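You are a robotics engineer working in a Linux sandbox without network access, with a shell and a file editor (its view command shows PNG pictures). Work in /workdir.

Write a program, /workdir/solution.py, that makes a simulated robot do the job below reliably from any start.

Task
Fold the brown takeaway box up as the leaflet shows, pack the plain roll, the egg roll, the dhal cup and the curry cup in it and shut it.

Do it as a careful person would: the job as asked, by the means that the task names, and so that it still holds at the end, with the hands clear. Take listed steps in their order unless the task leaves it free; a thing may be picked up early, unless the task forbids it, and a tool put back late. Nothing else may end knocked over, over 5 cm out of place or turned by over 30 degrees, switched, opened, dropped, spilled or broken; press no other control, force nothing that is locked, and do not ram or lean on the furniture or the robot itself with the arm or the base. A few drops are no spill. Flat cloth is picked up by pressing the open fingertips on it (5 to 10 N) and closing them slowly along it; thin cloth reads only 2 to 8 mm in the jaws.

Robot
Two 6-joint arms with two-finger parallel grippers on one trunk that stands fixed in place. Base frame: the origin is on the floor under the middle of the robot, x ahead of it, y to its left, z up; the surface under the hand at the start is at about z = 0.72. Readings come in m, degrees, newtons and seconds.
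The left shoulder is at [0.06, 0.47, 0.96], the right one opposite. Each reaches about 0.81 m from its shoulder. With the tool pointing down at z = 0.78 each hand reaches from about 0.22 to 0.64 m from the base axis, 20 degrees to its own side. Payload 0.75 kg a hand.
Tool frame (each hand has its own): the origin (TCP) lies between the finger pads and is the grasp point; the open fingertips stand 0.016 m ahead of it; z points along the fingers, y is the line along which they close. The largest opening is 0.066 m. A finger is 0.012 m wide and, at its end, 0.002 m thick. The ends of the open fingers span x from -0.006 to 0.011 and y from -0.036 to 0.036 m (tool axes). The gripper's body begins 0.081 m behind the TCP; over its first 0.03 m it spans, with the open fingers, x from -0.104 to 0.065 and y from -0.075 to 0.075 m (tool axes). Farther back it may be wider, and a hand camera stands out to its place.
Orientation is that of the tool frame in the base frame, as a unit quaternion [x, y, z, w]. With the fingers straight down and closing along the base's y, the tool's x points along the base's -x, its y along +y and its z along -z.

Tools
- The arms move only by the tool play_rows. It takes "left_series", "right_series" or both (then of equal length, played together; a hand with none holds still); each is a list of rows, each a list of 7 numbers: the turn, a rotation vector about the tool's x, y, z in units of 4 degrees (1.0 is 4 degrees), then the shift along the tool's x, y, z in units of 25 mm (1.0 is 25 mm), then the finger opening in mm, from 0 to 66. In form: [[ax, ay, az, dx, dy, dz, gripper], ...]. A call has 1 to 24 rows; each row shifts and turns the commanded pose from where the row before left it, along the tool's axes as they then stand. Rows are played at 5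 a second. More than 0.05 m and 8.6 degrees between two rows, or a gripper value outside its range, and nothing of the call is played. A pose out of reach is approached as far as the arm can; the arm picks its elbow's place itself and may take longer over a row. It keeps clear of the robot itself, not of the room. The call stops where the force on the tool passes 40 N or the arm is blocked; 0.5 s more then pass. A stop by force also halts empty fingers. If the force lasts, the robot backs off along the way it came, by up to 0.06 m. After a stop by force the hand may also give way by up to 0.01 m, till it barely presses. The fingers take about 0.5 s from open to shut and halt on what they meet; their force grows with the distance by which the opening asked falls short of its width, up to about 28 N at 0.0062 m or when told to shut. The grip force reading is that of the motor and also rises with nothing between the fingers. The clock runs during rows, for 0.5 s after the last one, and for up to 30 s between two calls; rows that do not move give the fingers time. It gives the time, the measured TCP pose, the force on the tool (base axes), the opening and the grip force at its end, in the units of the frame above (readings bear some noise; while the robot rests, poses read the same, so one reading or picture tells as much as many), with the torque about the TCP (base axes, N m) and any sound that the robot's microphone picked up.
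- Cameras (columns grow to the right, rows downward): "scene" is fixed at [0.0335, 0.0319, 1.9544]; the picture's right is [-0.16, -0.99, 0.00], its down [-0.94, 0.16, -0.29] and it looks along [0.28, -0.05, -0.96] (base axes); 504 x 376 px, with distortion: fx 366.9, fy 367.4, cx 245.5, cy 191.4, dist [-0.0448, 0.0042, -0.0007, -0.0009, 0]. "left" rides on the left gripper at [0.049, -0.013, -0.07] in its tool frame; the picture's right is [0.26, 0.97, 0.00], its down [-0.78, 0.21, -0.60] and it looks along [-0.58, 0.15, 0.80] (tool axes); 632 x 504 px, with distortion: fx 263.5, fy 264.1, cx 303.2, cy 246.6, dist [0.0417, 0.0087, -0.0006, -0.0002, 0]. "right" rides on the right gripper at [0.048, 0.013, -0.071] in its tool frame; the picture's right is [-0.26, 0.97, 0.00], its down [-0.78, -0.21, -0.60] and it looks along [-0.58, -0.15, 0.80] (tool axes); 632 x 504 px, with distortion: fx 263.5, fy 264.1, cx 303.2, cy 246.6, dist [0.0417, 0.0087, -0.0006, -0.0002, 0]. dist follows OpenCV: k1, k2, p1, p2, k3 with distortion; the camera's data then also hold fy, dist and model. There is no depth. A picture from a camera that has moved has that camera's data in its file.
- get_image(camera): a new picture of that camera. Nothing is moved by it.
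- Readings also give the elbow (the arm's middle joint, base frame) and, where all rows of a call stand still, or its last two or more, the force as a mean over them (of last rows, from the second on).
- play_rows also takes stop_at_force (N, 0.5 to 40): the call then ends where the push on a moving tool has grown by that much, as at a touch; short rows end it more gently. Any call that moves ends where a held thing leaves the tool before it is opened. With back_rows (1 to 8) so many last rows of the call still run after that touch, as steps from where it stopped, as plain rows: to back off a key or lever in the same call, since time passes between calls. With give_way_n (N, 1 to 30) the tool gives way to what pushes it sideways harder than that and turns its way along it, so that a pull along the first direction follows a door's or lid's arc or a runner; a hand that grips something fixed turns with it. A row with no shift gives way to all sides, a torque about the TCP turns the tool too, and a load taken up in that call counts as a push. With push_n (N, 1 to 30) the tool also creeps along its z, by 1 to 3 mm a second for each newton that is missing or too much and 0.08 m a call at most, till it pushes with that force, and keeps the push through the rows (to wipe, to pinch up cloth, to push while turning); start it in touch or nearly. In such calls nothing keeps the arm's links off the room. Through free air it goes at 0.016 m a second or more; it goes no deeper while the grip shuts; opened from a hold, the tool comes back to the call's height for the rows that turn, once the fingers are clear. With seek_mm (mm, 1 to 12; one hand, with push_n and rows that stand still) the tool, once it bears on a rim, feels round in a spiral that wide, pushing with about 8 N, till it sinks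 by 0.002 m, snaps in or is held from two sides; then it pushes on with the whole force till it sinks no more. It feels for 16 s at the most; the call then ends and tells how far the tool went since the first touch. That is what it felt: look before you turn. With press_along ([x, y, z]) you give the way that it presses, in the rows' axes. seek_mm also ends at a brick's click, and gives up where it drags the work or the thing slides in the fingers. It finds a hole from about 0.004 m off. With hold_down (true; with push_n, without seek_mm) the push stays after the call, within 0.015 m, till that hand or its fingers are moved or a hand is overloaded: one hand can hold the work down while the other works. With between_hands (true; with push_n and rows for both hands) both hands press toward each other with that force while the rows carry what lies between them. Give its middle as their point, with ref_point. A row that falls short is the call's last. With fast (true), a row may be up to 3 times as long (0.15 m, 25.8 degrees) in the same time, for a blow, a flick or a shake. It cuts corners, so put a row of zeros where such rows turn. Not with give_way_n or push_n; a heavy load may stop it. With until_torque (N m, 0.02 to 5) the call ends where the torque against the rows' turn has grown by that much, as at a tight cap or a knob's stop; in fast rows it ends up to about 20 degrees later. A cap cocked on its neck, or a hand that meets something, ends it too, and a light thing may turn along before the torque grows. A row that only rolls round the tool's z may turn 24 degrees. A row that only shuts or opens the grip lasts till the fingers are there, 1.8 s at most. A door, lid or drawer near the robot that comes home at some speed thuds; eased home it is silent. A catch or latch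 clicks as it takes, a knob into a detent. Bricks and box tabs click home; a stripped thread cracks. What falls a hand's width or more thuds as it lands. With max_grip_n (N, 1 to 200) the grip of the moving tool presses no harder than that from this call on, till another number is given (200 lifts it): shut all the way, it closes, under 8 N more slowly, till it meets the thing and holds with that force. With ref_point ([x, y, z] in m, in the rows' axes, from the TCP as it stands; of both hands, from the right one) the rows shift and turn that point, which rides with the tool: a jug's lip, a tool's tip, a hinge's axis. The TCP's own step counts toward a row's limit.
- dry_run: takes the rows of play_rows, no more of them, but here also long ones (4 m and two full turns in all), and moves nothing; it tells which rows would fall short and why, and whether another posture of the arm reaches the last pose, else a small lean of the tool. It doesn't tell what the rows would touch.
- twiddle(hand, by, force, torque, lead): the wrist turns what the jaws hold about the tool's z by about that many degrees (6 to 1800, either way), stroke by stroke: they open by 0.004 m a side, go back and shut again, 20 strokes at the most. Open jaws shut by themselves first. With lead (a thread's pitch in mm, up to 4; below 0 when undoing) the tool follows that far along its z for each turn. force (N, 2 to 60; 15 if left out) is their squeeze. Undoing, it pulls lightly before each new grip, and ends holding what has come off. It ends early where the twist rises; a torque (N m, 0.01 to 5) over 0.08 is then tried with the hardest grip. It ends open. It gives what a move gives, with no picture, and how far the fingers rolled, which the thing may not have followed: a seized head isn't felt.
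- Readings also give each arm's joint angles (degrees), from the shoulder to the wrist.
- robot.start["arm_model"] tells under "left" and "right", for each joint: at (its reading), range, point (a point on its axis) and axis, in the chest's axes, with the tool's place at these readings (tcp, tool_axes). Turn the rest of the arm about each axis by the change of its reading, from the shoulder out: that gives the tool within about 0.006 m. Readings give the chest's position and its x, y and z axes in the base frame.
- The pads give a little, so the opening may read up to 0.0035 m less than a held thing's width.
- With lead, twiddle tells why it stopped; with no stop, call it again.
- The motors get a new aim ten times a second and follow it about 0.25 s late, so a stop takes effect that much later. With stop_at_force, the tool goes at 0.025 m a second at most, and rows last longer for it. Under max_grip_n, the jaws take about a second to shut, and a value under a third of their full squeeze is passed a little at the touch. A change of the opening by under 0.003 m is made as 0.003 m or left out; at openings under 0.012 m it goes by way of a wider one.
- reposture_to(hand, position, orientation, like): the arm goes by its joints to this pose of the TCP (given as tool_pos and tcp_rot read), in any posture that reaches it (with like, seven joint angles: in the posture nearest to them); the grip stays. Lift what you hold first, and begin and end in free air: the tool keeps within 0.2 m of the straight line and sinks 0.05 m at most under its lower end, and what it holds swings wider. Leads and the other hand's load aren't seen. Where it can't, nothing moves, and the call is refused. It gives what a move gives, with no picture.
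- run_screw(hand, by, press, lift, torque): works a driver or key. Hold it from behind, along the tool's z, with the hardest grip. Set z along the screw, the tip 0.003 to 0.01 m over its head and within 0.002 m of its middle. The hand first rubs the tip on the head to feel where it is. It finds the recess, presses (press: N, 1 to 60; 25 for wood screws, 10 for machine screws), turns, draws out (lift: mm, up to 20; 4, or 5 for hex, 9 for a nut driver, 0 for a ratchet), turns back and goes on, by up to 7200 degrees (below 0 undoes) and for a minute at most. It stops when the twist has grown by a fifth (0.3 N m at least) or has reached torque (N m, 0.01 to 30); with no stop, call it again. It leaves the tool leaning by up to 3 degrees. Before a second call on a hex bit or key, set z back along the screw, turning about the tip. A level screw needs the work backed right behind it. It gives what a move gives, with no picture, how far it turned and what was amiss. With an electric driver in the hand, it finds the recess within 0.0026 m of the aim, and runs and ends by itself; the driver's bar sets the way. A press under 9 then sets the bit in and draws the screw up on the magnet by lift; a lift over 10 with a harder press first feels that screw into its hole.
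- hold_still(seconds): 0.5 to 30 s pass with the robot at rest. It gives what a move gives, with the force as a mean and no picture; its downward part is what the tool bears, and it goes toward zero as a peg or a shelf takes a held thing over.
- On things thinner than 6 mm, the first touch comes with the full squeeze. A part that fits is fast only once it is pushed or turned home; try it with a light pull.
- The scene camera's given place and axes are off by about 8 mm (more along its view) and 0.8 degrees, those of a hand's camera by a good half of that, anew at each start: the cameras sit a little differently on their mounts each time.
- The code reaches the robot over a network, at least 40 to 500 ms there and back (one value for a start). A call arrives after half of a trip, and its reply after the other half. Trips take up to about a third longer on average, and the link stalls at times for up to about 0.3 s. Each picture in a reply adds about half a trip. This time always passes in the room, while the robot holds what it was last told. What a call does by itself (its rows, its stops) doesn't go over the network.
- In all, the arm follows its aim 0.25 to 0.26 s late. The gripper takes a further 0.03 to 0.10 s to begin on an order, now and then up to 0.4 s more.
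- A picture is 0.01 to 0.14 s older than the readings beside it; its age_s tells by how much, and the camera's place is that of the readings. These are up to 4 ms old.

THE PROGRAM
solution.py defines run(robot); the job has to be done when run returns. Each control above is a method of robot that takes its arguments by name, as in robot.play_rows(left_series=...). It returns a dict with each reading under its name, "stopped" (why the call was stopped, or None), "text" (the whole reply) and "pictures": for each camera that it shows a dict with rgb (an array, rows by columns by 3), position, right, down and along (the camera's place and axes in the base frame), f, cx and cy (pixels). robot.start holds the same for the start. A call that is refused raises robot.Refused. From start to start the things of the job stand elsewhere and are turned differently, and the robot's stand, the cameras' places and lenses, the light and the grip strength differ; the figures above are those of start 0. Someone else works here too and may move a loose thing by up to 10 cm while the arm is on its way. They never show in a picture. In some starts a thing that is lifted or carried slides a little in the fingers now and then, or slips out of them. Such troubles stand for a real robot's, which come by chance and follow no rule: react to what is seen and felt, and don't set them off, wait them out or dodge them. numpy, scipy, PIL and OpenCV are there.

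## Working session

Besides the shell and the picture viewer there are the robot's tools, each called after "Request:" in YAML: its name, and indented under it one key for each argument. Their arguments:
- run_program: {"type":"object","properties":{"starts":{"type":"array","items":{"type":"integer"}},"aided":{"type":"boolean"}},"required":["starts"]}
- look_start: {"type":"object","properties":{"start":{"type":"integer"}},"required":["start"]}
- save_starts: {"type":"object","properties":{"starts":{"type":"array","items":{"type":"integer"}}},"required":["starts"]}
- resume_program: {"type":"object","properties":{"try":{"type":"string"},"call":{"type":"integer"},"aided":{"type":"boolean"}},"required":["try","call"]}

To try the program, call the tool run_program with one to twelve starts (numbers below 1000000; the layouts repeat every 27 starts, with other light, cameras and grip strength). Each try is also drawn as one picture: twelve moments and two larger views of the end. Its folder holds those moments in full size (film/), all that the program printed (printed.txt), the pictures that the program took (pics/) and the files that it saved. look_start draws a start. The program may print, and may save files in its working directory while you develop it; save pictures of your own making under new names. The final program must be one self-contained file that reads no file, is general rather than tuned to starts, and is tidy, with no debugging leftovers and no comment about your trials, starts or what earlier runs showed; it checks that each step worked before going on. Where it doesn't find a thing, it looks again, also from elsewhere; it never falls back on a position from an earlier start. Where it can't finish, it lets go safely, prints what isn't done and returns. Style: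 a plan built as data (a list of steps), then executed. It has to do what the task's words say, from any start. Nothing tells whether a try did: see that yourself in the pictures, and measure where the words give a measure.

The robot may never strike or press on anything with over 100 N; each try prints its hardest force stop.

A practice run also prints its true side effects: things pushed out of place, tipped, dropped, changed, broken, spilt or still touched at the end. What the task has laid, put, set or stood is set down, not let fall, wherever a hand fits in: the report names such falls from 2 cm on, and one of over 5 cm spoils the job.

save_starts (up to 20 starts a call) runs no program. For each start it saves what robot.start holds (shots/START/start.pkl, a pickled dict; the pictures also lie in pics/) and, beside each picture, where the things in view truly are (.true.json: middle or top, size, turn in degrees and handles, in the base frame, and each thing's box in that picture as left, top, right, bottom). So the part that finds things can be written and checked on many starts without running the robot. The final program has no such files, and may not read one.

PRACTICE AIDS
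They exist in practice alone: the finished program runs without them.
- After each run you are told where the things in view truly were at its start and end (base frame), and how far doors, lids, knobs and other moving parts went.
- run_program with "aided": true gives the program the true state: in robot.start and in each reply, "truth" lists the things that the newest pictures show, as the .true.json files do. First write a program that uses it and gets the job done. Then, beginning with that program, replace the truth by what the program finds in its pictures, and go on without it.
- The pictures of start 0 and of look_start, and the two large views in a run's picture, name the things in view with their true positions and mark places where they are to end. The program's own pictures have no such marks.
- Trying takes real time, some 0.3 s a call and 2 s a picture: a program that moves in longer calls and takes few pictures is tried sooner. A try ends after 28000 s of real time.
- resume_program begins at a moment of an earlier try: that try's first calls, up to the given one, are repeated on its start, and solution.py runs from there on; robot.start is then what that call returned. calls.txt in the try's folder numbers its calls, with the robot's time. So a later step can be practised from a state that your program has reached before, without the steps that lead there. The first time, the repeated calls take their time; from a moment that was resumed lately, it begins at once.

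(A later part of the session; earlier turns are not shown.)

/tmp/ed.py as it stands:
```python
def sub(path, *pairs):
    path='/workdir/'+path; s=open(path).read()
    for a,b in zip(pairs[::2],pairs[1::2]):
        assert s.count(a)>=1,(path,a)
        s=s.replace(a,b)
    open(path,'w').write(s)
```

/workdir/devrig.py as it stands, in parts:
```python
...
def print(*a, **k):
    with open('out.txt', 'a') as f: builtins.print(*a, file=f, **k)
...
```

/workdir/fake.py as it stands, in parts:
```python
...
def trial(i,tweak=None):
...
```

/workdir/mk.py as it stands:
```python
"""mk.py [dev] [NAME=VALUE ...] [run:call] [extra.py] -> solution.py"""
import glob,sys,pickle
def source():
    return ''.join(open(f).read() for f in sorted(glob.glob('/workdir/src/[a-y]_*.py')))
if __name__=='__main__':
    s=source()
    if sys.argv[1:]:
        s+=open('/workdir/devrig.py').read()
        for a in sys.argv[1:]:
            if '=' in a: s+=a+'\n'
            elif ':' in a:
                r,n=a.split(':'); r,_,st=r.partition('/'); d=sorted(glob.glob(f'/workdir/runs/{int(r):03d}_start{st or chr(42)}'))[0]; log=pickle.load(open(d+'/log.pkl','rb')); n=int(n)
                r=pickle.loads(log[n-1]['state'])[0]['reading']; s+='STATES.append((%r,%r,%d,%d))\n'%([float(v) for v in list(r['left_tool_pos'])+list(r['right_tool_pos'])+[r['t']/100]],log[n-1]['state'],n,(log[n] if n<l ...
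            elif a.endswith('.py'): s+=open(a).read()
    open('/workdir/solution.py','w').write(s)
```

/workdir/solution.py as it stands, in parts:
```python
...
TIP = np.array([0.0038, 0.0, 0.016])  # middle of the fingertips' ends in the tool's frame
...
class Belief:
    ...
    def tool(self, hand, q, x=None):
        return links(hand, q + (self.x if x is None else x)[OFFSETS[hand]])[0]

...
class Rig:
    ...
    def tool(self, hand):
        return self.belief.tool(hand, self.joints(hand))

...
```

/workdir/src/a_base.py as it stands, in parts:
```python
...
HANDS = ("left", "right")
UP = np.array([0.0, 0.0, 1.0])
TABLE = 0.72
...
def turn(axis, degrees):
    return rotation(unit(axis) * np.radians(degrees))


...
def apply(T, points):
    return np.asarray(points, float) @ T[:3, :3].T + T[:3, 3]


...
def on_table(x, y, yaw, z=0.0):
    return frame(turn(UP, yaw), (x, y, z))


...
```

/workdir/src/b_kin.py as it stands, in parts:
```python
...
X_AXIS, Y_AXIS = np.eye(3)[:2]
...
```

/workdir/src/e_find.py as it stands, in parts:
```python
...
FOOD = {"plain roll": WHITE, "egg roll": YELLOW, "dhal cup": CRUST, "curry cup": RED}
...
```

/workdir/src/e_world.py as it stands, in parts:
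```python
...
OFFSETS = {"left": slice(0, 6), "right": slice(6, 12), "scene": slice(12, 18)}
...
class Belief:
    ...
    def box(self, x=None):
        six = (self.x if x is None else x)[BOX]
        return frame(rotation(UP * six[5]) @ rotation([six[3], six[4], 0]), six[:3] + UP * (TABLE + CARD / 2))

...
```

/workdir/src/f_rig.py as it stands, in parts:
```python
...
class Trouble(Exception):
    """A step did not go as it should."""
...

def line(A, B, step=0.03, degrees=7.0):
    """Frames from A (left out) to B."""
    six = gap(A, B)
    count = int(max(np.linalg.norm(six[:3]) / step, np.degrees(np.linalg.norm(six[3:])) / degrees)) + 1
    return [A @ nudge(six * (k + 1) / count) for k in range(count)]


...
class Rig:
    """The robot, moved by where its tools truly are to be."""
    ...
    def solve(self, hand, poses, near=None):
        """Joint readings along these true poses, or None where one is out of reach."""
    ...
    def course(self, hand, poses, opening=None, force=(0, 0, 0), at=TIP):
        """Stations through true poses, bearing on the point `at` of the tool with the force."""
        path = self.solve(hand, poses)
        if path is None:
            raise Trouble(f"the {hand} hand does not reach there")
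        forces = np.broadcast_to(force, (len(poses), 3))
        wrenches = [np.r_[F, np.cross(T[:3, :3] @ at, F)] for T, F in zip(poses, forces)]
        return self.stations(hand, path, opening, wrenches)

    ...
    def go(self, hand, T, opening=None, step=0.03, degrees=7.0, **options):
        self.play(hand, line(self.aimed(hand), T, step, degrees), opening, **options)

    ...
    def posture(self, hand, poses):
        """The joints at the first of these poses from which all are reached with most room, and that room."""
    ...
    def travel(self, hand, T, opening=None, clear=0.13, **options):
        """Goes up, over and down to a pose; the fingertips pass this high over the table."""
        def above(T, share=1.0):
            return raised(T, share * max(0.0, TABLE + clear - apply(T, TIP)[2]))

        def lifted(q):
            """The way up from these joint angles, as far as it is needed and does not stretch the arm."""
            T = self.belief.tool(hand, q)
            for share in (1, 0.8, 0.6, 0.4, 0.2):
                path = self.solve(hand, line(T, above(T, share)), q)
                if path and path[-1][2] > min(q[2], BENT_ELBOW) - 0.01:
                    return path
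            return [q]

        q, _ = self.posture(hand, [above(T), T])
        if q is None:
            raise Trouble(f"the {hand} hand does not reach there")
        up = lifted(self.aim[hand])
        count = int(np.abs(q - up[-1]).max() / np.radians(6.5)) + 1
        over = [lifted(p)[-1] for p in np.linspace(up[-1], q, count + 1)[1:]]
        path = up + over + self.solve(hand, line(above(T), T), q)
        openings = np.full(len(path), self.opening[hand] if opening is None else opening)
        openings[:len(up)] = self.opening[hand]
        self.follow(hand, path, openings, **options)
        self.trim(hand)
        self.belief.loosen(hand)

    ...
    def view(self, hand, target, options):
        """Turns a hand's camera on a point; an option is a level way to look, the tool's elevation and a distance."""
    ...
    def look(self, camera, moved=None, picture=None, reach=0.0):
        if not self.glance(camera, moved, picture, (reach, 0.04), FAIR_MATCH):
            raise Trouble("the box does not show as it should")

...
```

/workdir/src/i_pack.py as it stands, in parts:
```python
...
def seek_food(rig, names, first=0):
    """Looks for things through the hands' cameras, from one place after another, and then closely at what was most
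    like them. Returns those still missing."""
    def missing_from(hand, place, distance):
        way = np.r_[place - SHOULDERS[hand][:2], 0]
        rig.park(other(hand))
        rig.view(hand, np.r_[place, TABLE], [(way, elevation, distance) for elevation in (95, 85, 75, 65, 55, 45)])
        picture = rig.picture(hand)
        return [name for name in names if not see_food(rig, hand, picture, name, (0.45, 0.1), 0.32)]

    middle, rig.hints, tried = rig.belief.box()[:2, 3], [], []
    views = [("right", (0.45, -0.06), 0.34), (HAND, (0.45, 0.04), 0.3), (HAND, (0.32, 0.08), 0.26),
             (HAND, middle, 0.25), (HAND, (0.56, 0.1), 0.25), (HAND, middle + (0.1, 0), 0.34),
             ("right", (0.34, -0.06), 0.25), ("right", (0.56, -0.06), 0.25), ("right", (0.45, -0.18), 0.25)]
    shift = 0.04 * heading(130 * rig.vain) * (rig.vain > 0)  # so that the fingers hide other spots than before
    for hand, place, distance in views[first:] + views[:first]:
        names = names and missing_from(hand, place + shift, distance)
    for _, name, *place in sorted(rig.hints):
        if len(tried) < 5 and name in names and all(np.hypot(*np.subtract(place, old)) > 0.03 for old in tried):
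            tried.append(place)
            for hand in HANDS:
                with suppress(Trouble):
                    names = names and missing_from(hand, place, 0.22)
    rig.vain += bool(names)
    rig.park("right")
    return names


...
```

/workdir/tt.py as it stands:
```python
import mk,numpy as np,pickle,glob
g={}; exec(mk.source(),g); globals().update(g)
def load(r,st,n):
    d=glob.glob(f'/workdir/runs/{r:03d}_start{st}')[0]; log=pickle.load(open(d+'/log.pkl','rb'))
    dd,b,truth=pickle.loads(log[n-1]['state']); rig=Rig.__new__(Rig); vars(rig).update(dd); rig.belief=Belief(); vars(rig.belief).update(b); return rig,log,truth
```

View /workdir/runs/096_start104/film.png

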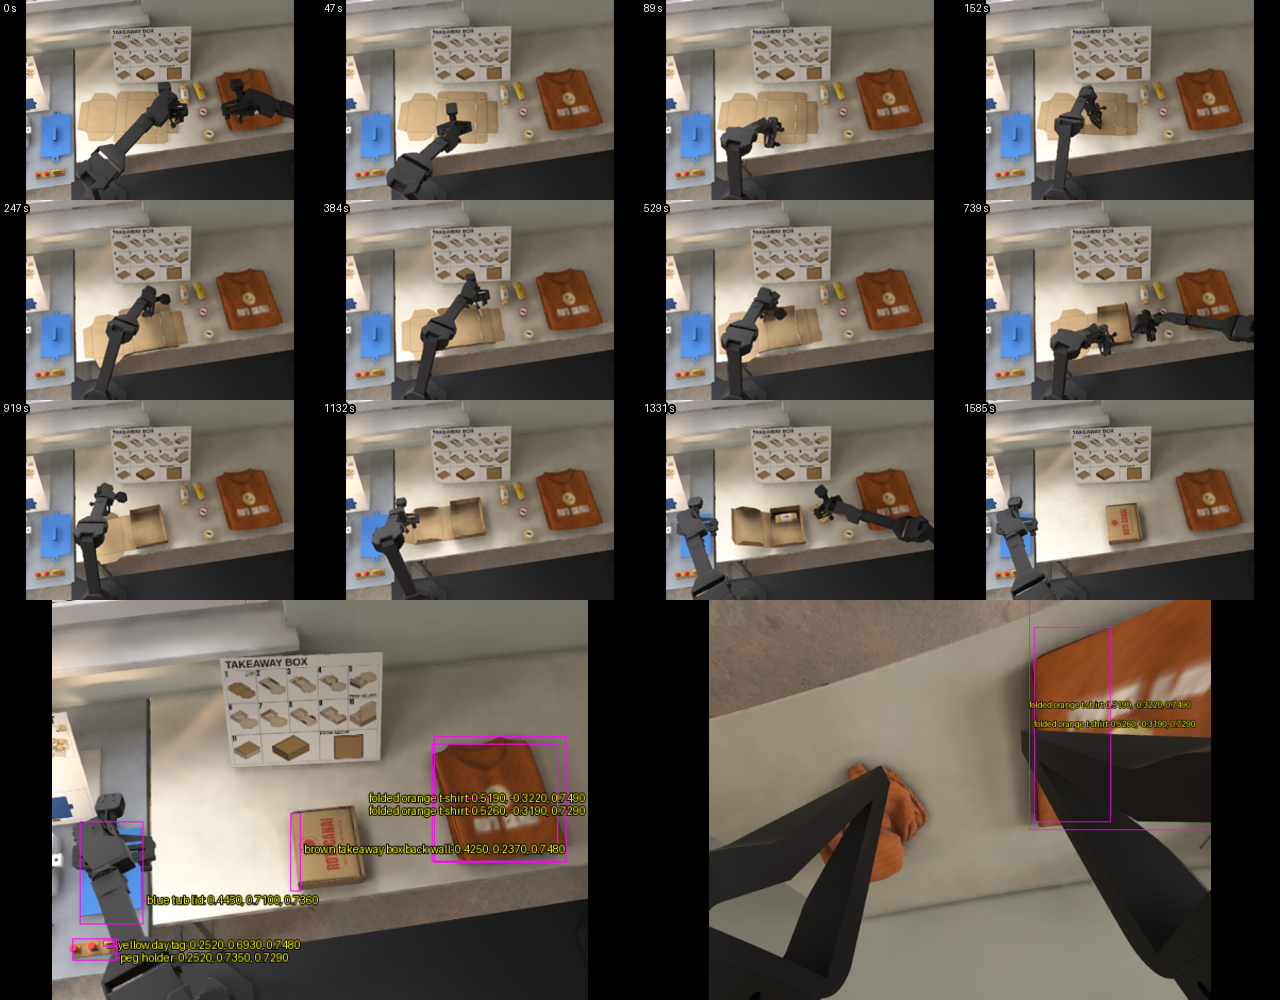

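```bash
cd /workdir && cat > a_.py <<'EOF'
from tt import *
rig,log,tr=load(93,86,8)
rng=np.random.default_rng(0); x0=rig.belief.x.copy()
class Done(Exception): pass
def follow(*a,**k): raise Done
rig.follow=follow
for hand, y, views in (("right", -0.12, ((60, 85, 0.34), (90, 70, 0.3), (70, 60, 0.26))),("left", 0.03, ((0, 90, 0.36), (-90, 90, 0.28), (80, 100, 0.28), (0, 65, 0.26)))):
    for bearing, elevation, distance in views:
        bad=[]
        for k in range(150):
            rig.belief.x=x0.copy(); rig.belief.x[OFFSETS[hand]]=rng.normal(0,np.radians(2),6)
            bx,by=rng.uniform(.37,.54),rng.uniform(.15,.36)
            options = [(turn(UP, bearing) @ X_AXIS, elevation - less, distance + less / 400) for less in range(0, 51, 10)]
            try: rig.view(hand,apply(on_table(bx,by,10,TABLE),(0,y,0)),options)
            except Done: pass
            except Trouble:
                import traceback,sys; bad.append((round(bx,2),round(by,2),traceback.extract_tb(sys.exc_info()[2])[-1].name))
        print(hand,bearing,elevation,bad)
EOF
python3 a_.py; sed -n '/^# The ranges/,/^def solve_joints/p' src/b_kin.py | head -8; grep -n "def joint_room" -A4 src/b_kin.py; grep -n "rig.view(\|self.view(" src/*.py
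```

```text
right 60 85 []
right 90 70 []
right 70 60 []
left 0 90 []
left -90 90 []
left 80 100 []
left 0 65 [(0.45, 0.35, 'travel'), (0.49, 0.36, 'travel'), (0.49, 0.35, 'travel'), (0.48, 0.32, 'travel'), (0.39, 0.35, 'travel'), (0.51, 0.35, 'travel')]
# The ranges keep the elbow and the wrist bent.
JOINT_RANGES = np.radians([[-175, 175], [-104, 70], [20, 178], [-175, 175], [4, 126], [-175, 175]])
HAND_TO_TOOL = np.array([[0.0, 0, 1], [0, 1, 0], [-1, 0, 0]])
X_AXIS, Y_AXIS = np.eye(3)[:2]


def joints_of(reading, hand):
    """The six joint angles in radians, counted alike for both arms."""
56:def joint_room(q):
57-    """Degrees left to the nearest joint limit; those to a straight wrist count less."""
58-    if q is None:
59-        return -180.0
60-    low, high = JOINT_RANGES.T
src/e_world.py:123:        return Outline(self.picture, self.view(x), panel_frames(self.belief.angles(x)), among & ~tucked)
src/e_world.py:153:        distance = np.linalg.norm(apply(self.view(self.x) @ panel_frames(self.belief.angles())[name], crease(name)[0]))
src/e_world.py:195:                x, V, frames = self.x, self.view(self.x), panel_frames(self.belief.angles(self.x))
src/e_world.py:204:                    shifted = apply(self.view(x + 1e-6 * (np.arange(len(x)) == k)), points)
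src/f_rig.py:280:        self.view(hand, middle, [(way, elevation, 0.33) for elevation in (95, 85, 75, 65, 55, 45)])
src/g_folds.py:298:            rig.view(HAND, target, [(way, elevation, 0.15) for elevation in (95, 85, 105, 75)])
src/h_lid.py:35:    rig.view(HAND, rig.belief.box()[:3, 3], [(turn(UP, slant) @ X_AXIS, 90, 0.3) for slant in (0, -20, 20)])
src/h_lid.py:218:    rig.view("right", rig.belief.box()[:3, 3], views)
src/i_pack.py:186:        rig.view(hand, np.r_[place, TABLE], [(way, elevation, distance) for elevation in (95, 85, 75, 65, 55, 45)])
src/j_plan.py:25:        rig.view(HAND, rig.belief.box()[:3, 3], [(X_AXIS, elevation, 0.4) for elevation in (95, 80, 65)])
src/j_plan.py:39:            rig.view(hand, apply(rig.belief.box(), (0, y, 0)), options)
```

```bash
cd /workdir && cat > a_.py <<'EOF'
from ed import sub
s=open('src/f_rig.py').read()
s=s.replace('raise Trouble(f"the {hand} hand does not reach there")','raise TooFar(hand)')
open('src/f_rig.py','w').write(s)
sub('src/f_rig.py','''def line(A, B, step''','''class TooFar(Trouble):
    """A hand does not reach where it is to go."""

    def __init__(self, hand):
        super().__init__(f"the {hand} hand does not reach there")


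def line(A, B, step''',
'''the fingertips pass this high over the table."""
        def above(T, share=1.0):''','''the fingertips pass this high over the table where the arm allows."""
        def above(T, share):''',
'''            for share in (1, 0.8, 0.6, 0.4, 0.2):
                path''','''            for share in shares[:-1]:
                path''',
'''        q, _ = self.posture(hand, [above(T), T])
        if q is None:
            raise TooFar(hand)
''','''        shares = (1, 0.8, 0.6, 0.4, 0.2, 0)
        for top in (above(T, share) for share in shares):
            q, _ = self.posture(hand, [top, T])
            down = q is not None and self.solve(hand, line(top, T), q)
            if down:
                break
        else:
            raise TooFar(hand)
''',
'''        path = up + over + self.solve(hand, line(above(T), T), q)
''','''        path = up + over + down
''')
sub('src/j_plan.py','''            rig.view(hand, apply(rig.belief.box(), (0, y, 0)), options)
            rig.look(hand, reach=0.05)
''','''            with suppress(TooFar):
                rig.view(hand, apply(rig.belief.box(), (0, y, 0)), options)
                rig.look(hand, reach=0.05)
''')
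sub('src/i_pack.py','''        rig.view(hand, np.r_[place, TABLE], [(way, elevation, distance) for elevation in (95, 85, 75, 65, 55, 45)])
        picture''','''        try:
            rig.view(hand, np.r_[place, TABLE], [(way, elevation, distance) for elevation in range(95, 44, -10)])
        except TooFar:
            return names
        picture''',
'''                with suppress(Trouble):
                    names = names and missing_from(hand, place, 0.22)
''','''                names = names and missing_from(hand, place, 0.22)
''')
EOF
python3 a_.py; grep -n "does not reach\|TooFar" src/*.py; python3 mk.py; cat f2.sh; cat fake.py
```

```text
src/f_rig.py:18:class TooFar(Trouble):
src/f_rig.py:19:    """A hand does not reach where it is to go."""
src/f_rig.py:22:        super().__init__(f"the {hand} hand does not reach there")
src/f_rig.py:104:            raise TooFar(hand)
src/f_rig.py:203:            raise TooFar(hand)
src/f_rig.py:227:            raise TooFar(hand)
src/i_pack.py:188:        except TooFar:
src/i_pack.py:297:    """Puts a thing in its place in the box, by way of a place on the table where the left hand does not reach it."""
src/j_plan.py:39:            with suppress(TooFar):
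(for k in 0 1; do python3 fake.py $(seq $k 2 26) > /tmp/f$k.txt 2>&1 & done; wait); cat /tmp/f[01].txt | sort -n > /tmp/f.txt; grep -E "FAIL|STAND|Error" /tmp/f.txt | cut -c1-300 | head -4; wc -l < /tmp/f.txt
"""fake.py [layouts] : runs the plan on an ideal kinematic stand-in, to catch code and reach errors."""
import sys,os,pickle,time,traceback,numpy as np
import dev,mk
def trial(i,tweak=None):
    g={}; exec(compile(mk.source(),'solution.py','exec'),g); st=dev.start(i); tr=dev.truth(i); notes=[]; low={}
    class R:
        class Refused(Exception): pass
        def __init__(s):
            s.start=st; s.r={k:v for k,v in st.items() if k!='pictures'}; s.q={h:g['joints_of'](s.r,h) for h in g['HANDS']}; s.cmd={h:g['links'](h,s.q[h])[0] for h in s.q}
            s.r.update(stopped=None,text='click'); s.n=0; s.item=None
        def play_rows(s,**kw):
            s.n+=1
            for h in g['HANDS']:
                for row in kw.get(h+'_series',[]):
                    row=np.array(row); assert np.linalg.norm(row[:3])*4<8.6 and np.linalg.norm(row[3:6])*25<50
                    s.cmd[h]=s.cmd[h]@g['nudge'](np.r_[row[3:6]*.025,np.radians(row[:3]*4)])
                    q=g['solve_joints'](h,s.cmd[h],s.q[h]); assert q is not None,'reach'; s.q[h]=q; s.r[h+'_width']=max(row[6]/1000,s.item or 0.003)
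                    key=(cur[0],h[0]); low[key]=min(low.get(key,99),g['joint_room'](q))
                    pts=g['apply'](s.cmd[h],[(x,y,-.081) for x in(-.104,.065) for y in(-.075,.075)]+[(.0,y*(row[6]/2000+.02),-.03) for y in(-1,1)])
                    if ((pts[:,0]<0.185)&(pts[:,2]<0.845)).any(): notes.append(cur[0]+' STAND')
                    if (pts[:,0]>0.64+(pts[:,2]-.72)*.3).any() and s.cmd[h][1,3]>0.05: notes.append(cur[0]+' FAR%.2f'%0)
                s.r[h+'_joint angles']=list(np.insert(np.degrees(s.q[h]*([-1,1,1,-1,1,-1] if h=='left' else 1)),2,0))
            s.r['left_force']=[0,0,17]
            return dict(s.r)
        def hold_still(s,**kw): s.n+=1; return dict(s.r)
    robot=R(); Rig=g['Rig']
    def look(s,c,moved=None,picture=None,reaches=0,least=0):
        robot.n+=1
        [s.belief.expect(k,v,1) for k,v in s.belief.angles().items() if s.belief.doubt(k)>4]
        for k,v in (moved or {}).items(): s.belief.expect(k,v+(4 if 'ear' in k else 2 if v>45 else 0),1)
        return True
    Rig.insist=lambda *a:True; Rig.miss=lambda *a:np.zeros(3); g['picture_past']=lambda *a:None; g['covered']=lambda *a:True; g['near_edge']=lambda *a:(0.345 if i==13 else 0.295 if i in(5,6,10,16,17,22,23,24,25) else 0.245); Rig.eye=lambda *a:None; Rig.glance=look; Rig.picture=lambda s,c:None; Rig.trim=lambda s,h:None; g['Belief'].feel=lambda *a:None
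    def find_mounts(rig):
        for h in g['HANDS']: rig.belief.mounts[h]=g['inverse'](g['links'](h,rig.joints(h))[0])@g['Picture'](st['pictures'][h]).pose; rig.park(h)
    def find_box(rig):
        b=tr['brown takeaway box']; rig.belief.place_box(g['on_table'](*b['centre'][:2],b['yaw']))
        rig.food={n:g['on_table'](*tr[n]['centre'][:2],tr[n]['yaw'],.72) for n in g['FOOD']}
    pick,put=g['take'],g['release']
    def pick_up(rig,h,n,way): robot.item=g['width_of'](n); notes.append(f"{n[0]}:{h[0]}{way[1]},{way[2]}c{1000*g['finger_room'](rig,n,rig.food[n]@g['holding'](n,*way)):.0f}"); return pick(rig,h,n,way)
    def put_down(*a): put(*a); robot.item=None
    g.update(find_mounts=find_mounts,find_box=find_box,see_food=lambda *a:True,take=pick_up,release=put_down)
    cur=['']; rig=Rig(robot); t0=time.time()
    for k,(title,f,*a) in enumerate(g['PLAN']):
        cur[0]=str(k); b=rig.belief.box()
        try: f(rig,*a)
        except Exception as e:
            notes.append(f'FAIL {k} {title}: {e} '+' '.join(f'{x.name}:{x.lineno}' for x in traceback.extract_tb(e.__traceback__)[1:])); break
        if np.abs(b-rig.belief.box()).max()>1e-3 and k: notes.append('%d->%.2f,%.2f'%(k,*rig.belief.box()[:2,3]))
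    print(i,robot.n,'%.0fs'%(time.time()-t0),*dict.fromkeys(notes),'| tight',*[f'{k}{h}:{v:.0f}' for (k,h),v in low.items() if v<7],flush=True)
if __name__=='__main__':
    for i in map(int,sys.argv[1:] or range(27)): trial(i)
```

```bash
cd /workdir && cat > a_.py <<'EOF'
from tt import *
O=[]
for d in sorted(glob.glob('runs/09[023]_*')):
    log=pickle.load(open(d+'/log.pkl','rb'))
    n=max(k for k,e in enumerate(log) if e.get('step')==23)
    dd,b,tr=pickle.loads(log[n]['state']); O.append([np.degrees(b['x'][OFFSETS[h]]) for h in HANDS])
    prev={}
    for k,e in enumerate(log):
        if 'state' not in e: continue
        dd,b,tr=pickle.loads(e['state'])
        for nm in list(FOOD)+['brown takeaway box']:
            if nm in tr:
                p=np.array(tr[nm]['centre'])
                if nm in prev and np.linalg.norm(p[:2]-prev[nm][:2])>.02 and not e['tag'].startswith(('carry','lower','travel<carry','release','bring','tilt','take')) and p[2]<.74 and (e['step']<24 and nm in FOOD or e['step']<2 or e['tag'].startswith('travel<take')) or nm in prev and e['tag'].startswith('travel<take') and np.linalg.norm(p[:2]-prev[nm][:2])>.02: print(d[5:],k+1,e['step'],e['tag'],nm,np.round(prev[nm][:2],3),np.round(p[:2],3))
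                prev[nm]=p
O=np.array(O); print(np.round(O.mean(0),1)); print(np.round(O.std(0),1)); pickle.dump(O,open('offsets.pkl','wb'))
EOF
python3 a_.py
```

```text
092_start78 333 14 sweep_front<roll_over dhal cup [0.327 0.014] [ 0.344 -0.009]
092_start78 334 14 sweep_front<roll_over dhal cup [ 0.344 -0.009] [ 0.359 -0.029]
092_start83 556 25 travel<take egg roll [ 0.525 -0.091] [ 0.523 -0.066]
[[ 0.2 -0.3  0.1 -0.2  0.2  0.6]
 [ 0.1 -0.3  0.3 -0.2 -0.4  0. ]]
[[0.8 0.2 0.4 2.4 1.2 1.9]
 [1.  0.5 0.6 2.7 1.3 1.7]]
```

```bash
cd /workdir && python3 - <<'EOF'
s=open('fake.py').read()
s=s.replace("def trial(i,tweak=None):\n","def trial(seed,tweak=None):\n    i=seed%27; rng=np.random.default_rng(seed)\n")
s=s.replace("    cur=['']; rig=Rig(robot); t0=time.time()\n","""    cur=['']; rig=Rig(robot); t0=time.time()
    for h in g['HANDS']: rig.belief.x[g['OFFSETS'][h]]=np.radians(rng.normal(0,1,6)*[.9,.4,.5,2.6,1.3,1.8])
    def shove():
        n=list(g['FOOD'])[rng.integers(4)]; T0=rig.food[n]
        for _ in range(50):
            T=g['frame'](p=np.r_[rng.uniform(.03,.1)*g['heading'](rng.uniform(0,360)),0])@T0; rim=g['food_rim'](n,T)
            if rim[:,0].min()>rig.edge+.01 and g['clearance'](rig,n,rim)>.01 and rim[:,1].min()>tr['folded orange t-shirt']['centre'][1]+.13 if 'folded orange t-shirt' in tr else False:
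                rig.food[n]=T; notes.append('MOVED %s %.2f,%.2f,%d'%(n,*T[:2,3],g['yaw_of'](T))); return
""")
s=s.replace("        cur[0]=str(k); b=rig.belief.box()\n","        cur[0]=str(k); b=rig.belief.box()\n        if k==24 and seed//27%2: shove()\n")
s=s.replace("print(i,robot.n","print(seed,i,robot.n")
s=s.replace("assert q is not None,'reach'; s.q[h]=q","q=s.q[h] if q is None else q; s.q[h]=q")
open('fakemc.py','w').write(s)
EOF
(for k in 0 1; do OMP_NUM_THREADS=1 timeout 560 python3 fakemc.py $(seq $((27+k)) 2 296) > /tmp/mc$k.txt 2>&1 & done; wait); cat /tmp/mc[01].txt | wc -l; cat /tmp/mc[01].txt | grep -c MOVED; cat /tmp/mc[01].txt | grep -E "FAIL|Error" | sed -E 's/^([0-9]+ [0-9]+) .*(MOVED [a-z]+ [a-z]+ [^ ]+).*FAIL/\1 \2 FAIL/; s/^([0-9]+ [0-9]+) [0-9]+ [0-9]+s .*FAIL/\1 FAIL/; s/\| tight.*//' | cut -c1-220
```

```text
230
43
```

```bash
cd /workdir && cat /tmp/mc[01].txt | grep -c STAND; cat /tmp/mc[01].txt | grep -oE "[0-9]+ (STAND|FAR)" | sort | uniq -c; python3 a_.py >/dev/null 2>&1; cat > a_.py <<'EOF'
from tt import *
rig,log,tr=load(93,86,8)
rng=np.random.default_rng(0); x0=rig.belief.x.copy()
class Done(Exception): pass
low=[]
def follow(hand,path,*a,**k):
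    low.append(min(apply(rig.belief.tool(hand,q),TIP)[2] for q in path)-TABLE); raise Done
rig.follow=follow; bad=0
for k in range(400):
    rig.belief.x=x0.copy(); rig.belief.x[OFFSETS['left']]=rng.normal(0,np.radians(2),6)
    options = [(X_AXIS, 65 - less, 0.26 + less / 400) for less in range(0, 51, 10)]
    try: rig.view('left',apply(on_table(rng.uniform(.37,.54),rng.uniform(.3,.36),10,TABLE),(0,.03,0)),options)
    except Done: pass
    except Trouble: bad+=1
print(bad,min(low))
EOF
python3 a_.py; python3 mk.py && bash f2.sh && awk 'length>120' solution.py; python3 - <<'EOF'
import cv2,glob,numpy as np
ims=[]
for d in sorted(glob.glob('/workdir/runs/096_*'),key=lambda d:int(d.split('start')[1])):
    f=cv2.imread(d+'/film.png')[400:600,960:1280]; f=cv2.resize(f,None,fx=1.2,fy=1.2); cv2.putText(f,d.split('start')[1],(5,60),0,.7,(0,255,255),2); ims.append(f)
cv2.imwrite('/workdir/v/a.png',np.vstack([np.hstack(ims[k:k+4]) for k in (0,4,8)]))
EOF
```

```text
12
      6 1 FAR
      9 17 FAR
      2 24 FAR
      7 26 STAND
      4 27 STAND
      6 3 FAR
      2 4 STAND
      3 6 FAR
0 0.030204040598494575
27
```

View /workdir/v/a.png

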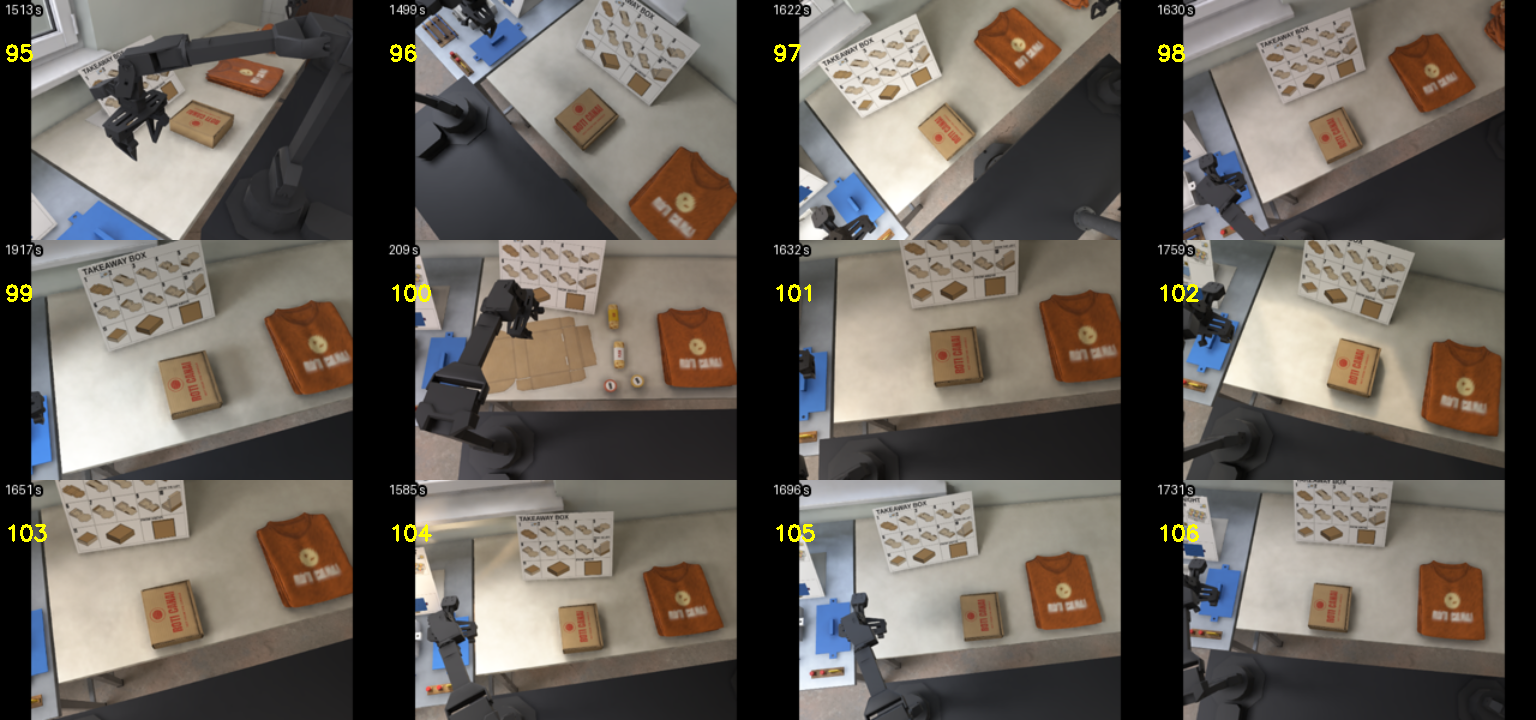

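```bash
cd /workdir && ls && wc -l solution.py && diff old/solution96.py solution.py; cat a_.py | head -60
```

```text
a_.py
an1.pkl
an1.py
an2.py
an3.py
an4.py
an5.py
an6.py
b2.sh
bench.py
bench2.py
bm.py
bm.sh
bot0.py
bot1.py
dbg.py
dev.py
devrig.py
ed.py
evs.py
f2.sh
fake.py
fakemc.py
fb.py
fb2.py
fb3.py
fb4.py
fb5.py
fb6.py
fitfinger.py
flap0.py
last.sh
lb.py
lc.py
lib0.py
lt.py
mk.py
montage.py
mounts.pkl
mp.py
ms.py
offsets.pkl
old
ov.py
pics
pics.py
r_state.py
res.py
runs
sh.sh
shots
sm.py
solution.py
src
st.py
start0
t1.py
t10.py
t11.py
t12.py
t13.py
t14.py
t15.py
t16.py
t17.py
t18.py
t19.py
t2.py
t20.py
t3.py
t4.py
t5.py
t6.py
t7.py
t8.py
t9.py
tb.py
trk0.py
tt.py
v
wrap.py
x_stroke.py
x_wing.py
2281 solution.py
813a814,820
> class TooFar(Trouble):
>     """A hand does not reach where it is to go."""
> 
>     def __init__(self, hand):
>         super().__init__(f"the {hand} hand does not reach there")
> 
> 
893c900
<             raise Trouble(f"the {hand} hand does not reach there")
---
>             raise TooFar(hand)
992c999
<             raise Trouble(f"the {hand} hand does not reach there")
---
>             raise TooFar(hand)
996,997c1003,1004
<         """Goes up, over and down to a pose; the fingertips pass this high over the table."""
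<         def above(T, share=1.0):
---
>         """Goes up, over and down to a pose; the fingertips pass this high over the table where the arm allows."""
>         def above(T, share):
1003c1010
<             for share in (1, 0.8, 0.6, 0.4, 0.2):
---
>             for share in shares[:-1]:
1009,1011c1016,1023
<         q, _ = self.posture(hand, [above(T), T])
<         if q is None:
<             raise Trouble(f"the {hand} hand does not reach there")
---
>         shares = (1, 0.8, 0.6, 0.4, 0.2, 0)
>         for top in (above(T, share) for share in shares):
>             q, _ = self.posture(hand, [top, T])
>             down = q is not None and self.solve(hand, line(top, T), q)
>             if down:
>                 break
>         else:
>             raise TooFar(hand)
1015c1027
<         path = up + over + self.solve(hand, line(above(T), T), q)
---
>         path = up + over + down
2031c2043,2046
<         rig.view(hand, np.r_[place, TABLE], [(way, elevation, distance) for elevation in (95, 85, 75, 65, 55, 45)])
---
>         try:
>             rig.view(hand, np.r_[place, TABLE], [(way, elevation, distance) for elevation in range(95, 44, -10)])
>         except TooFar:
>             return names
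2046,2047c2061
<                 with suppress(Trouble):
<                     names = names and missing_from(hand, place, 0.22)
---
>                 names = names and missing_from(hand, place, 0.22)
2189,2190c2203,2205
<             rig.view(hand, apply(rig.belief.box(), (0, y, 0)), options)
<             rig.look(hand, reach=0.05)
---
>             with suppress(TooFar):
>                 rig.view(hand, apply(rig.belief.box(), (0, y, 0)), options)
>                 rig.look(hand, reach=0.05)
from tt import *
rig,log,tr=load(93,86,8)
rng=np.random.default_rng(0); x0=rig.belief.x.copy()
class Done(Exception): pass
low=[]
def follow(hand,path,*a,**k):
    low.append(min(apply(rig.belief.tool(hand,q),TIP)[2] for q in path)-TABLE); raise Done
rig.follow=follow; bad=0
for k in range(400):
    rig.belief.x=x0.copy(); rig.belief.x[OFFSETS['left']]=rng.normal(0,np.radians(2),6)
    options = [(X_AXIS, 65 - less, 0.26 + less / 400) for less in range(0, 51, 10)]
    try: rig.view('left',apply(on_table(rng.uniform(.37,.54),rng.uniform(.3,.36),10,TABLE),(0,.03,0)),options)
    except Done: pass
    except Trouble: bad+=1
print(bad,min(low))
```

```bash
cd /workdir && sed -n 975,1065p solution.py; sed -n 2170,2281p solution.py
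```

```text
    def grip(self, hand, opening, rows=3, **options):
        self.follow(hand, [self.aim[hand]] * rows, opening, **options)

    def wait(self, seconds):
        self.reading = self.robot.hold_still(seconds=seconds)

    def posture(self, hand, poses):
        """The joints at the first of these poses from which all are reached with most room, and that room."""
        best, poses = (None, -1.0), poses[:1] + [T for A, B in zip(poses, poses[1:]) for T in line(A, B, 0.06, 12.0)]
        for roll in (-2.0, 2.0):
            path = self.solve(hand, poses, np.array([0, 0, np.pi / 2, 0, np.pi / 2, roll]))
            if path is not None and np.abs(np.diff(path, axis=0)).max(initial=0) < 0.8:
                best = max(best, (path[0], min(map(joint_room, path))), key=lambda option: option[1])
        return best

    def choose(self, hand, options, poses):
        """The first of the options whose poses leave the joints good room, else the roomiest."""
        best = (None, 0.0)
        for option in options:
            room = self.posture(hand, poses(option))[1]
            if room > 10:
                return option
            best = max(best, (option, room), key=lambda pair: pair[1])
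        if best[0] is None:
            raise TooFar(hand)
        return best[0]

    def travel(self, hand, T, opening=None, clear=0.13, **options):
        """Goes up, over and down to a pose; the fingertips pass this high over the table where the arm allows."""
        def above(T, share):
            return raised(T, share * max(0.0, TABLE + clear - apply(T, TIP)[2]))

        def lifted(q):
            """The way up from these joint angles, as far as it is needed and does not stretch the arm."""
            T = self.belief.tool(hand, q)
            for share in shares[:-1]:
                path = self.solve(hand, line(T, above(T, share)), q)
                if path and path[-1][2] > min(q[2], BENT_ELBOW) - 0.01:
                    return path
            return [q]

        shares = (1, 0.8, 0.6, 0.4, 0.2, 0)
        for top in (above(T, share) for share in shares):
            q, _ = self.posture(hand, [top, T])
            down = q is not None and self.solve(hand, line(top, T), q)
            if down:
                break
        else:
            raise TooFar(hand)
        up = lifted(self.aim[hand])
        count = int(np.abs(q - up[-1]).max() / np.radians(6.5)) + 1
        over = [lifted(p)[-1] for p in np.linspace(up[-1], q, count + 1)[1:]]
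        path = up + over + down
        openings = np.full(len(path), self.opening[hand] if opening is None else opening)
        openings[:len(up)] = self.opening[hand]
        self.follow(hand, path, openings, **options)
        self.trim(hand)
        self.belief.loosen(hand)

    def park(self, hand):
        """Takes a hand to its own side, out of the scene camera's way."""
        place = tip_at(pointing(X_AXIS, 90), (0.33, np.sign(SHOULDERS[hand][1]) * 0.58, TABLE + 0.26))
        if np.linalg.norm(gap(self.aimed(hand), place)[:3]) > 0.06:
            self.travel(hand, place, OPEN, 0.24)

    def view(self, hand, target, options):
        """Turns a hand's camera on a point; an option is a level way to look, the tool's elevation and a distance."""
        def pose(option):
            way, elevation, distance = option
            sighted = self.belief.mounts[hand][:3, 3] + distance * unit([-0.36, 0, 0.93])
            return tip_at(pointing(unit(way), elevation), target, sighted)

        self.travel(hand, pose(self.choose(hand, options, lambda option: [pose(option)])), OPEN, 0.16)

    def picture(self, camera):
        picture = Picture(self.robot.get_image(camera=camera)["pictures"][camera])
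        picture.joints = None if camera == "scene" else self.joints(camera)
        picture.tints = self.tints.setdefault(camera, [])
        if camera in self.belief.mounts:
            picture.hide(finger_mask(picture, self.belief.mounts[camera], self.width(camera)))
        return picture

    def eye(self, camera, picture):
        return self.belief.eye(camera, picture, picture.joints)

    def glance(self, camera, moved=None, picture=None, reaches=(0.0,), least=GOOD_MATCH):
        """Fits the box to a picture and tells whether it fits; `moved` gives where worked creases should rest."""
        for name, angle in (moved or {}).items():
            doubt = 20 if abs(angle - self.belief.angles()[name]) > 6 else 7
            self.belief.expect(name, angle, max(self.belief.doubt(name), doubt))
        picture = picture or self.picture(camera)
    """Finds where each hand's camera truly sits, from the open fingers in its picture."""
    for hand in HANDS:
        rig.park(hand)
        picture = rig.picture(hand)
        nominal = inverse(links(hand, rig.joints(hand))[0]) @ picture.pose
        first = Picture(rig.robot.start["pictures"][hand])
        fits = [find_mount(picture, nominal, rig.width(hand)),
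                find_mount(first, nominal, rig.robot.start[hand + "_width"])]
        rig.belief.mounts[hand] = min(fits, key=lambda fit: fit[1])[0]


def find_box(rig):
    """Seeks the box all over the table from overhead, and else through the left hand's camera."""
    for hand in HANDS:
        rig.park(hand)
    rig.belief.unsettle(0.1, 30)
    try:
        rig.look("scene", reach=0.3)
    except Trouble:
        rig.view(HAND, rig.belief.box()[:3, 3], [(X_AXIS, elevation, 0.4) for elevation in (95, 80, 65)])
        rig.look(HAND, reach=0.25)


def survey(rig):
    """Finds the box, learns from several sides of it how far each arm's readings are off, and finds the food."""
    find_mounts(rig)
    rig.belief.place_box(on_table(0.45, 0.25, 0), 0.1, 30)
    find_box(rig)
    for hand, y, views in (("right", -0.12, ((60, 85, 0.34), (90, 70, 0.3), (70, 60, 0.26))),
                           (HAND, 0.03, ((0, 90, 0.36), (-90, 90, 0.28), (80, 100, 0.28), (0, 65, 0.26)))):
        for bearing, elevation, distance in views:
            way = turn(UP, bearing) @ X_AXIS
            options = [(way, elevation - less, distance + less / 400) for less in range(0, 51, 10)]
            with suppress(TooFar):
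                rig.view(hand, apply(rig.belief.box(), (0, y, 0)), options)
                rig.look(hand, reach=0.05)
        rig.park(hand)
    picture = rig.picture("scene")
    rig.edge = near_edge(picture, rig.eye("scene", picture))
    seek_food(rig, FOOD)


def fold_first_side(rig):
    """Raises the side that lies handier, so that the box can be moved by it."""
    if max(flap_angle(rig, name) for name in ("right side", "left side")) < 60:
        fold_flap(rig, "right side" if rig.belief.box()[0, 3] < 0.43 else "left side", 83)


def recover(rig):
    """Lets go, lifts the hands clear and finds the box anew."""
    let_go(rig)
    find_box(rig)


def let_go(rig):
    """Opens the fingers a little and draws each hand back that is near the table."""
    for hand in HANDS:
        try:
            rig.grip(hand, min(rig.width(hand) + 0.012, OPEN), max_grip_n=200)
            if apply(rig.aimed(hand), TIP)[2] < TABLE + 0.2:
                rig.go(hand, rig.aimed(hand) @ frame(p=-UP * 0.06), step=0.012)
        except (Trouble, rig.robot.Refused) as trouble:
            print(f"letting go: {trouble}")


PLAN = [
    ("look over the table", survey),
    ("fold a side up", fold_first_side),
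    ("set the blank square", bring_box),
    ("fold the right side up", fold_flap, "right side", 83),
    ("fold the left side up", fold_flap, "left side", 83),
    ("set the blank square", bring_box, 0.415, 0.23),
    ("fold the right front ear in", fold_ear, "right front ear"),
    ("fold the left front ear in", fold_ear, "left front ear"),
    ("fold the right back ear in", fold_ear, "right back ear"),
    ("fold the left back ear in", fold_ear, "left back ear"),
    ("check the front ears", check_ears, "front"),
    ("set the box square", bring_box),
    ("fold the front wall up", tilt_box),
    ("bring the box near the right arm", bring_box, 0.415, 0.2, 0.135),
    ("fold the wall top and the inner wall over", roll_over),
    ("check the back ears", check_ears, "back"),
    ("set the box square", bring_box, 0.415, 0.21),
    ("fold the right lid wing up", fold_flap, "right lid wing", 94),
    ("move the box away from the left shoulder", bring_box, 0.445, 0.21),
    ("fold the left lid wing up", fold_flap, "left lid wing", 94),
    ("fold the lid flap up", fold_flap, "lid flap", 56),
    ("set the box square", bring_box, 0.415, 0.21),
    ("fold the back wall up", tilt_back),
    ("look for the food", seek_food, FOOD),
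    *[(f"pack the {name}", pack, name) for name in FOOD],
    ("bring the box near the right arm", bring_box, 0.415, 0.16),
    ("shut the lid", shut_lid),
]


def run(robot):
    rig = Rig(robot)
    for index, (title, action, *arguments) in enumerate(PLAN):
        for attempt in range(4):
            try:
                if attempt:
                    recover(rig)
                action(rig, *arguments)
                break
            except (Trouble, robot.Refused) as trouble:
                print(f"{title}: {trouble}")
        else:
            let_go(rig)
            print("Not done:", "; ".join(step[0] for step in PLAN[index:]))
            return
    print("The box is folded, packed and shut.")
```

```bash
cd /workdir && cat > a_.py <<'EOF'
from tt import *
rig,log,tr=load(93,86,8)
rng=np.random.default_rng(0); x0=rig.belief.x.copy()
class Done(Exception): pass
low=[]
def follow(hand,path,*a,**k):
    z=[apply(rig.belief.tool(hand,q),TIP)[2]-TABLE for q in path]
    low.append((min(z),z[0],z[-1],int(np.argmin(z)),len(z))); raise Done
rig.follow=follow; bad=0
for k in range(200):
    rig.belief.x=x0.copy(); rig.belief.x[OFFSETS['left']]=rng.normal(0,np.radians(2),6)
    options = [(X_AXIS, 65 - less, 0.26 + less / 400) for less in range(0, 51, 10)]
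    try: rig.view('left',apply(on_table(rng.uniform(.37,.54),rng.uniform(.3,.36),10,TABLE),(0,.03,0)),options)
    except Done: pass
    except Trouble: bad+=1
low.sort()
print(bad); print(np.round(low[:10],3)); print(np.round(low[-3:],3))
EOF
python3 a_.py
```

```text
0
[[ 0.03   0.242  0.03  28.    29.   ]
 [ 0.03   0.254  0.03  25.    26.   ]
 [ 0.03   0.261  0.03  28.    29.   ]
 [ 0.03   0.231  0.03  27.    28.   ]
 [ 0.03   0.26   0.03  26.    27.   ]
 [ 0.03   0.262  0.03  28.    29.   ]
 [ 0.03   0.253  0.03  27.    28.   ]
 [ 0.03   0.255  0.03  24.    25.   ]
 [ 0.03   0.257  0.03  28.    29.   ]
 [ 0.03   0.273  0.03  27.    28.   ]]
[[ 0.118  0.292  0.118 12.    13.   ]
 [ 0.118  0.268  0.118 14.    15.   ]
 [ 0.118  0.274  0.118 13.    14.   ]]
```

```bash
cd /workdir && grep -n "def pointing" -A12 solution.py; grep -n "def tip_at" -A8 solution.py; grep -n "^TIP" solution.py; cat > a_.py <<'EOF'
from tt import *
import collections
rig,log,tr=load(93,86,8)
rng=np.random.default_rng(0); x0=rig.belief.x.copy()
class Done(Exception): pass
low=[]
def follow(hand,path,*a,**k):
    z=[apply(rig.belief.tool(hand,q),TIP)[2]-TABLE for q in path]
    T=rig.belief.tool(hand,path[-1])
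    low.append((round(z[-1],3),round(np.degrees(np.arcsin(-T[2,2]))),*np.round(apply(T,TIP)[:2]-target[:2],2),round(target[0],2))); raise Done
rig.follow=follow; bad=0
for k in range(200):
    rig.belief.x=x0.copy(); rig.belief.x[OFFSETS['left']]=rng.normal(0,np.radians(2),6)
    options = [(X_AXIS, 65 - less, 0.26 + less / 400) for less in range(0, 51, 10)]
    target=apply(on_table(rng.uniform(.37,.54),rng.uniform(.3,.36),10,TABLE),(0,.03,0))
    try: rig.view('left',target,options)
    except Done: pass
    except Trouble: bad+=1
c=collections.defaultdict(list)
for l in low: c[l[:4]].append(l[4])
for k,v in sorted(c.items()): print(k,len(v),min(v),max(v))
EOF
python3 a_.py
```

```text
848:def pointing(way, elevation):
849-    """Tool axes that point along a level way and this steeply down, with the camera underneath."""
850-    return tool_axes(way * np.cos(np.radians(elevation)) - UP * np.sin(np.radians(elevation)), np.cross(UP, way))
851-
852-
853-class Rig:
854-    """The robot, moved by where its tools truly are to be."""
855-
856-    def __init__(self, robot):
857-        self.robot, self.reading, self.belief = robot, robot.start, Belief()
858-        self.opening = {hand: robot.start[hand + "_width"] for hand in HANDS}
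859-        self.aim, self.sent, self.heading, self.sag = {}, {}, {}, {}
860-        self.edge, self.clicks, self.tints = 0.0, 0, {}
839:def tip_at(R, point, local=TIP):
840-    """The tool's frame with these axes that puts a point of the tool on the given one."""
841-    return frame(R, np.asarray(point, float) - R @ local)
842-
843-
844-def raised(T, height):
845-    return frame(p=UP * height) @ T
846-
847-
269:TIP = np.array([0.0038, 0.0, 0.016])  # middle of the fingertips' ends in the tool's frame
(np.float64(0.03), 25, np.float64(-0.26), np.float64(0.02)) 33 0.4 0.52
(np.float64(0.096), 45, np.float64(-0.18), np.float64(0.02)) 20 0.44 0.53
(np.float64(0.112), 55, np.float64(-0.14), np.float64(0.02)) 9 0.41 0.46
(np.float64(0.118), 65, np.float64(-0.1), np.float64(0.02)) 138 0.37 0.53
```

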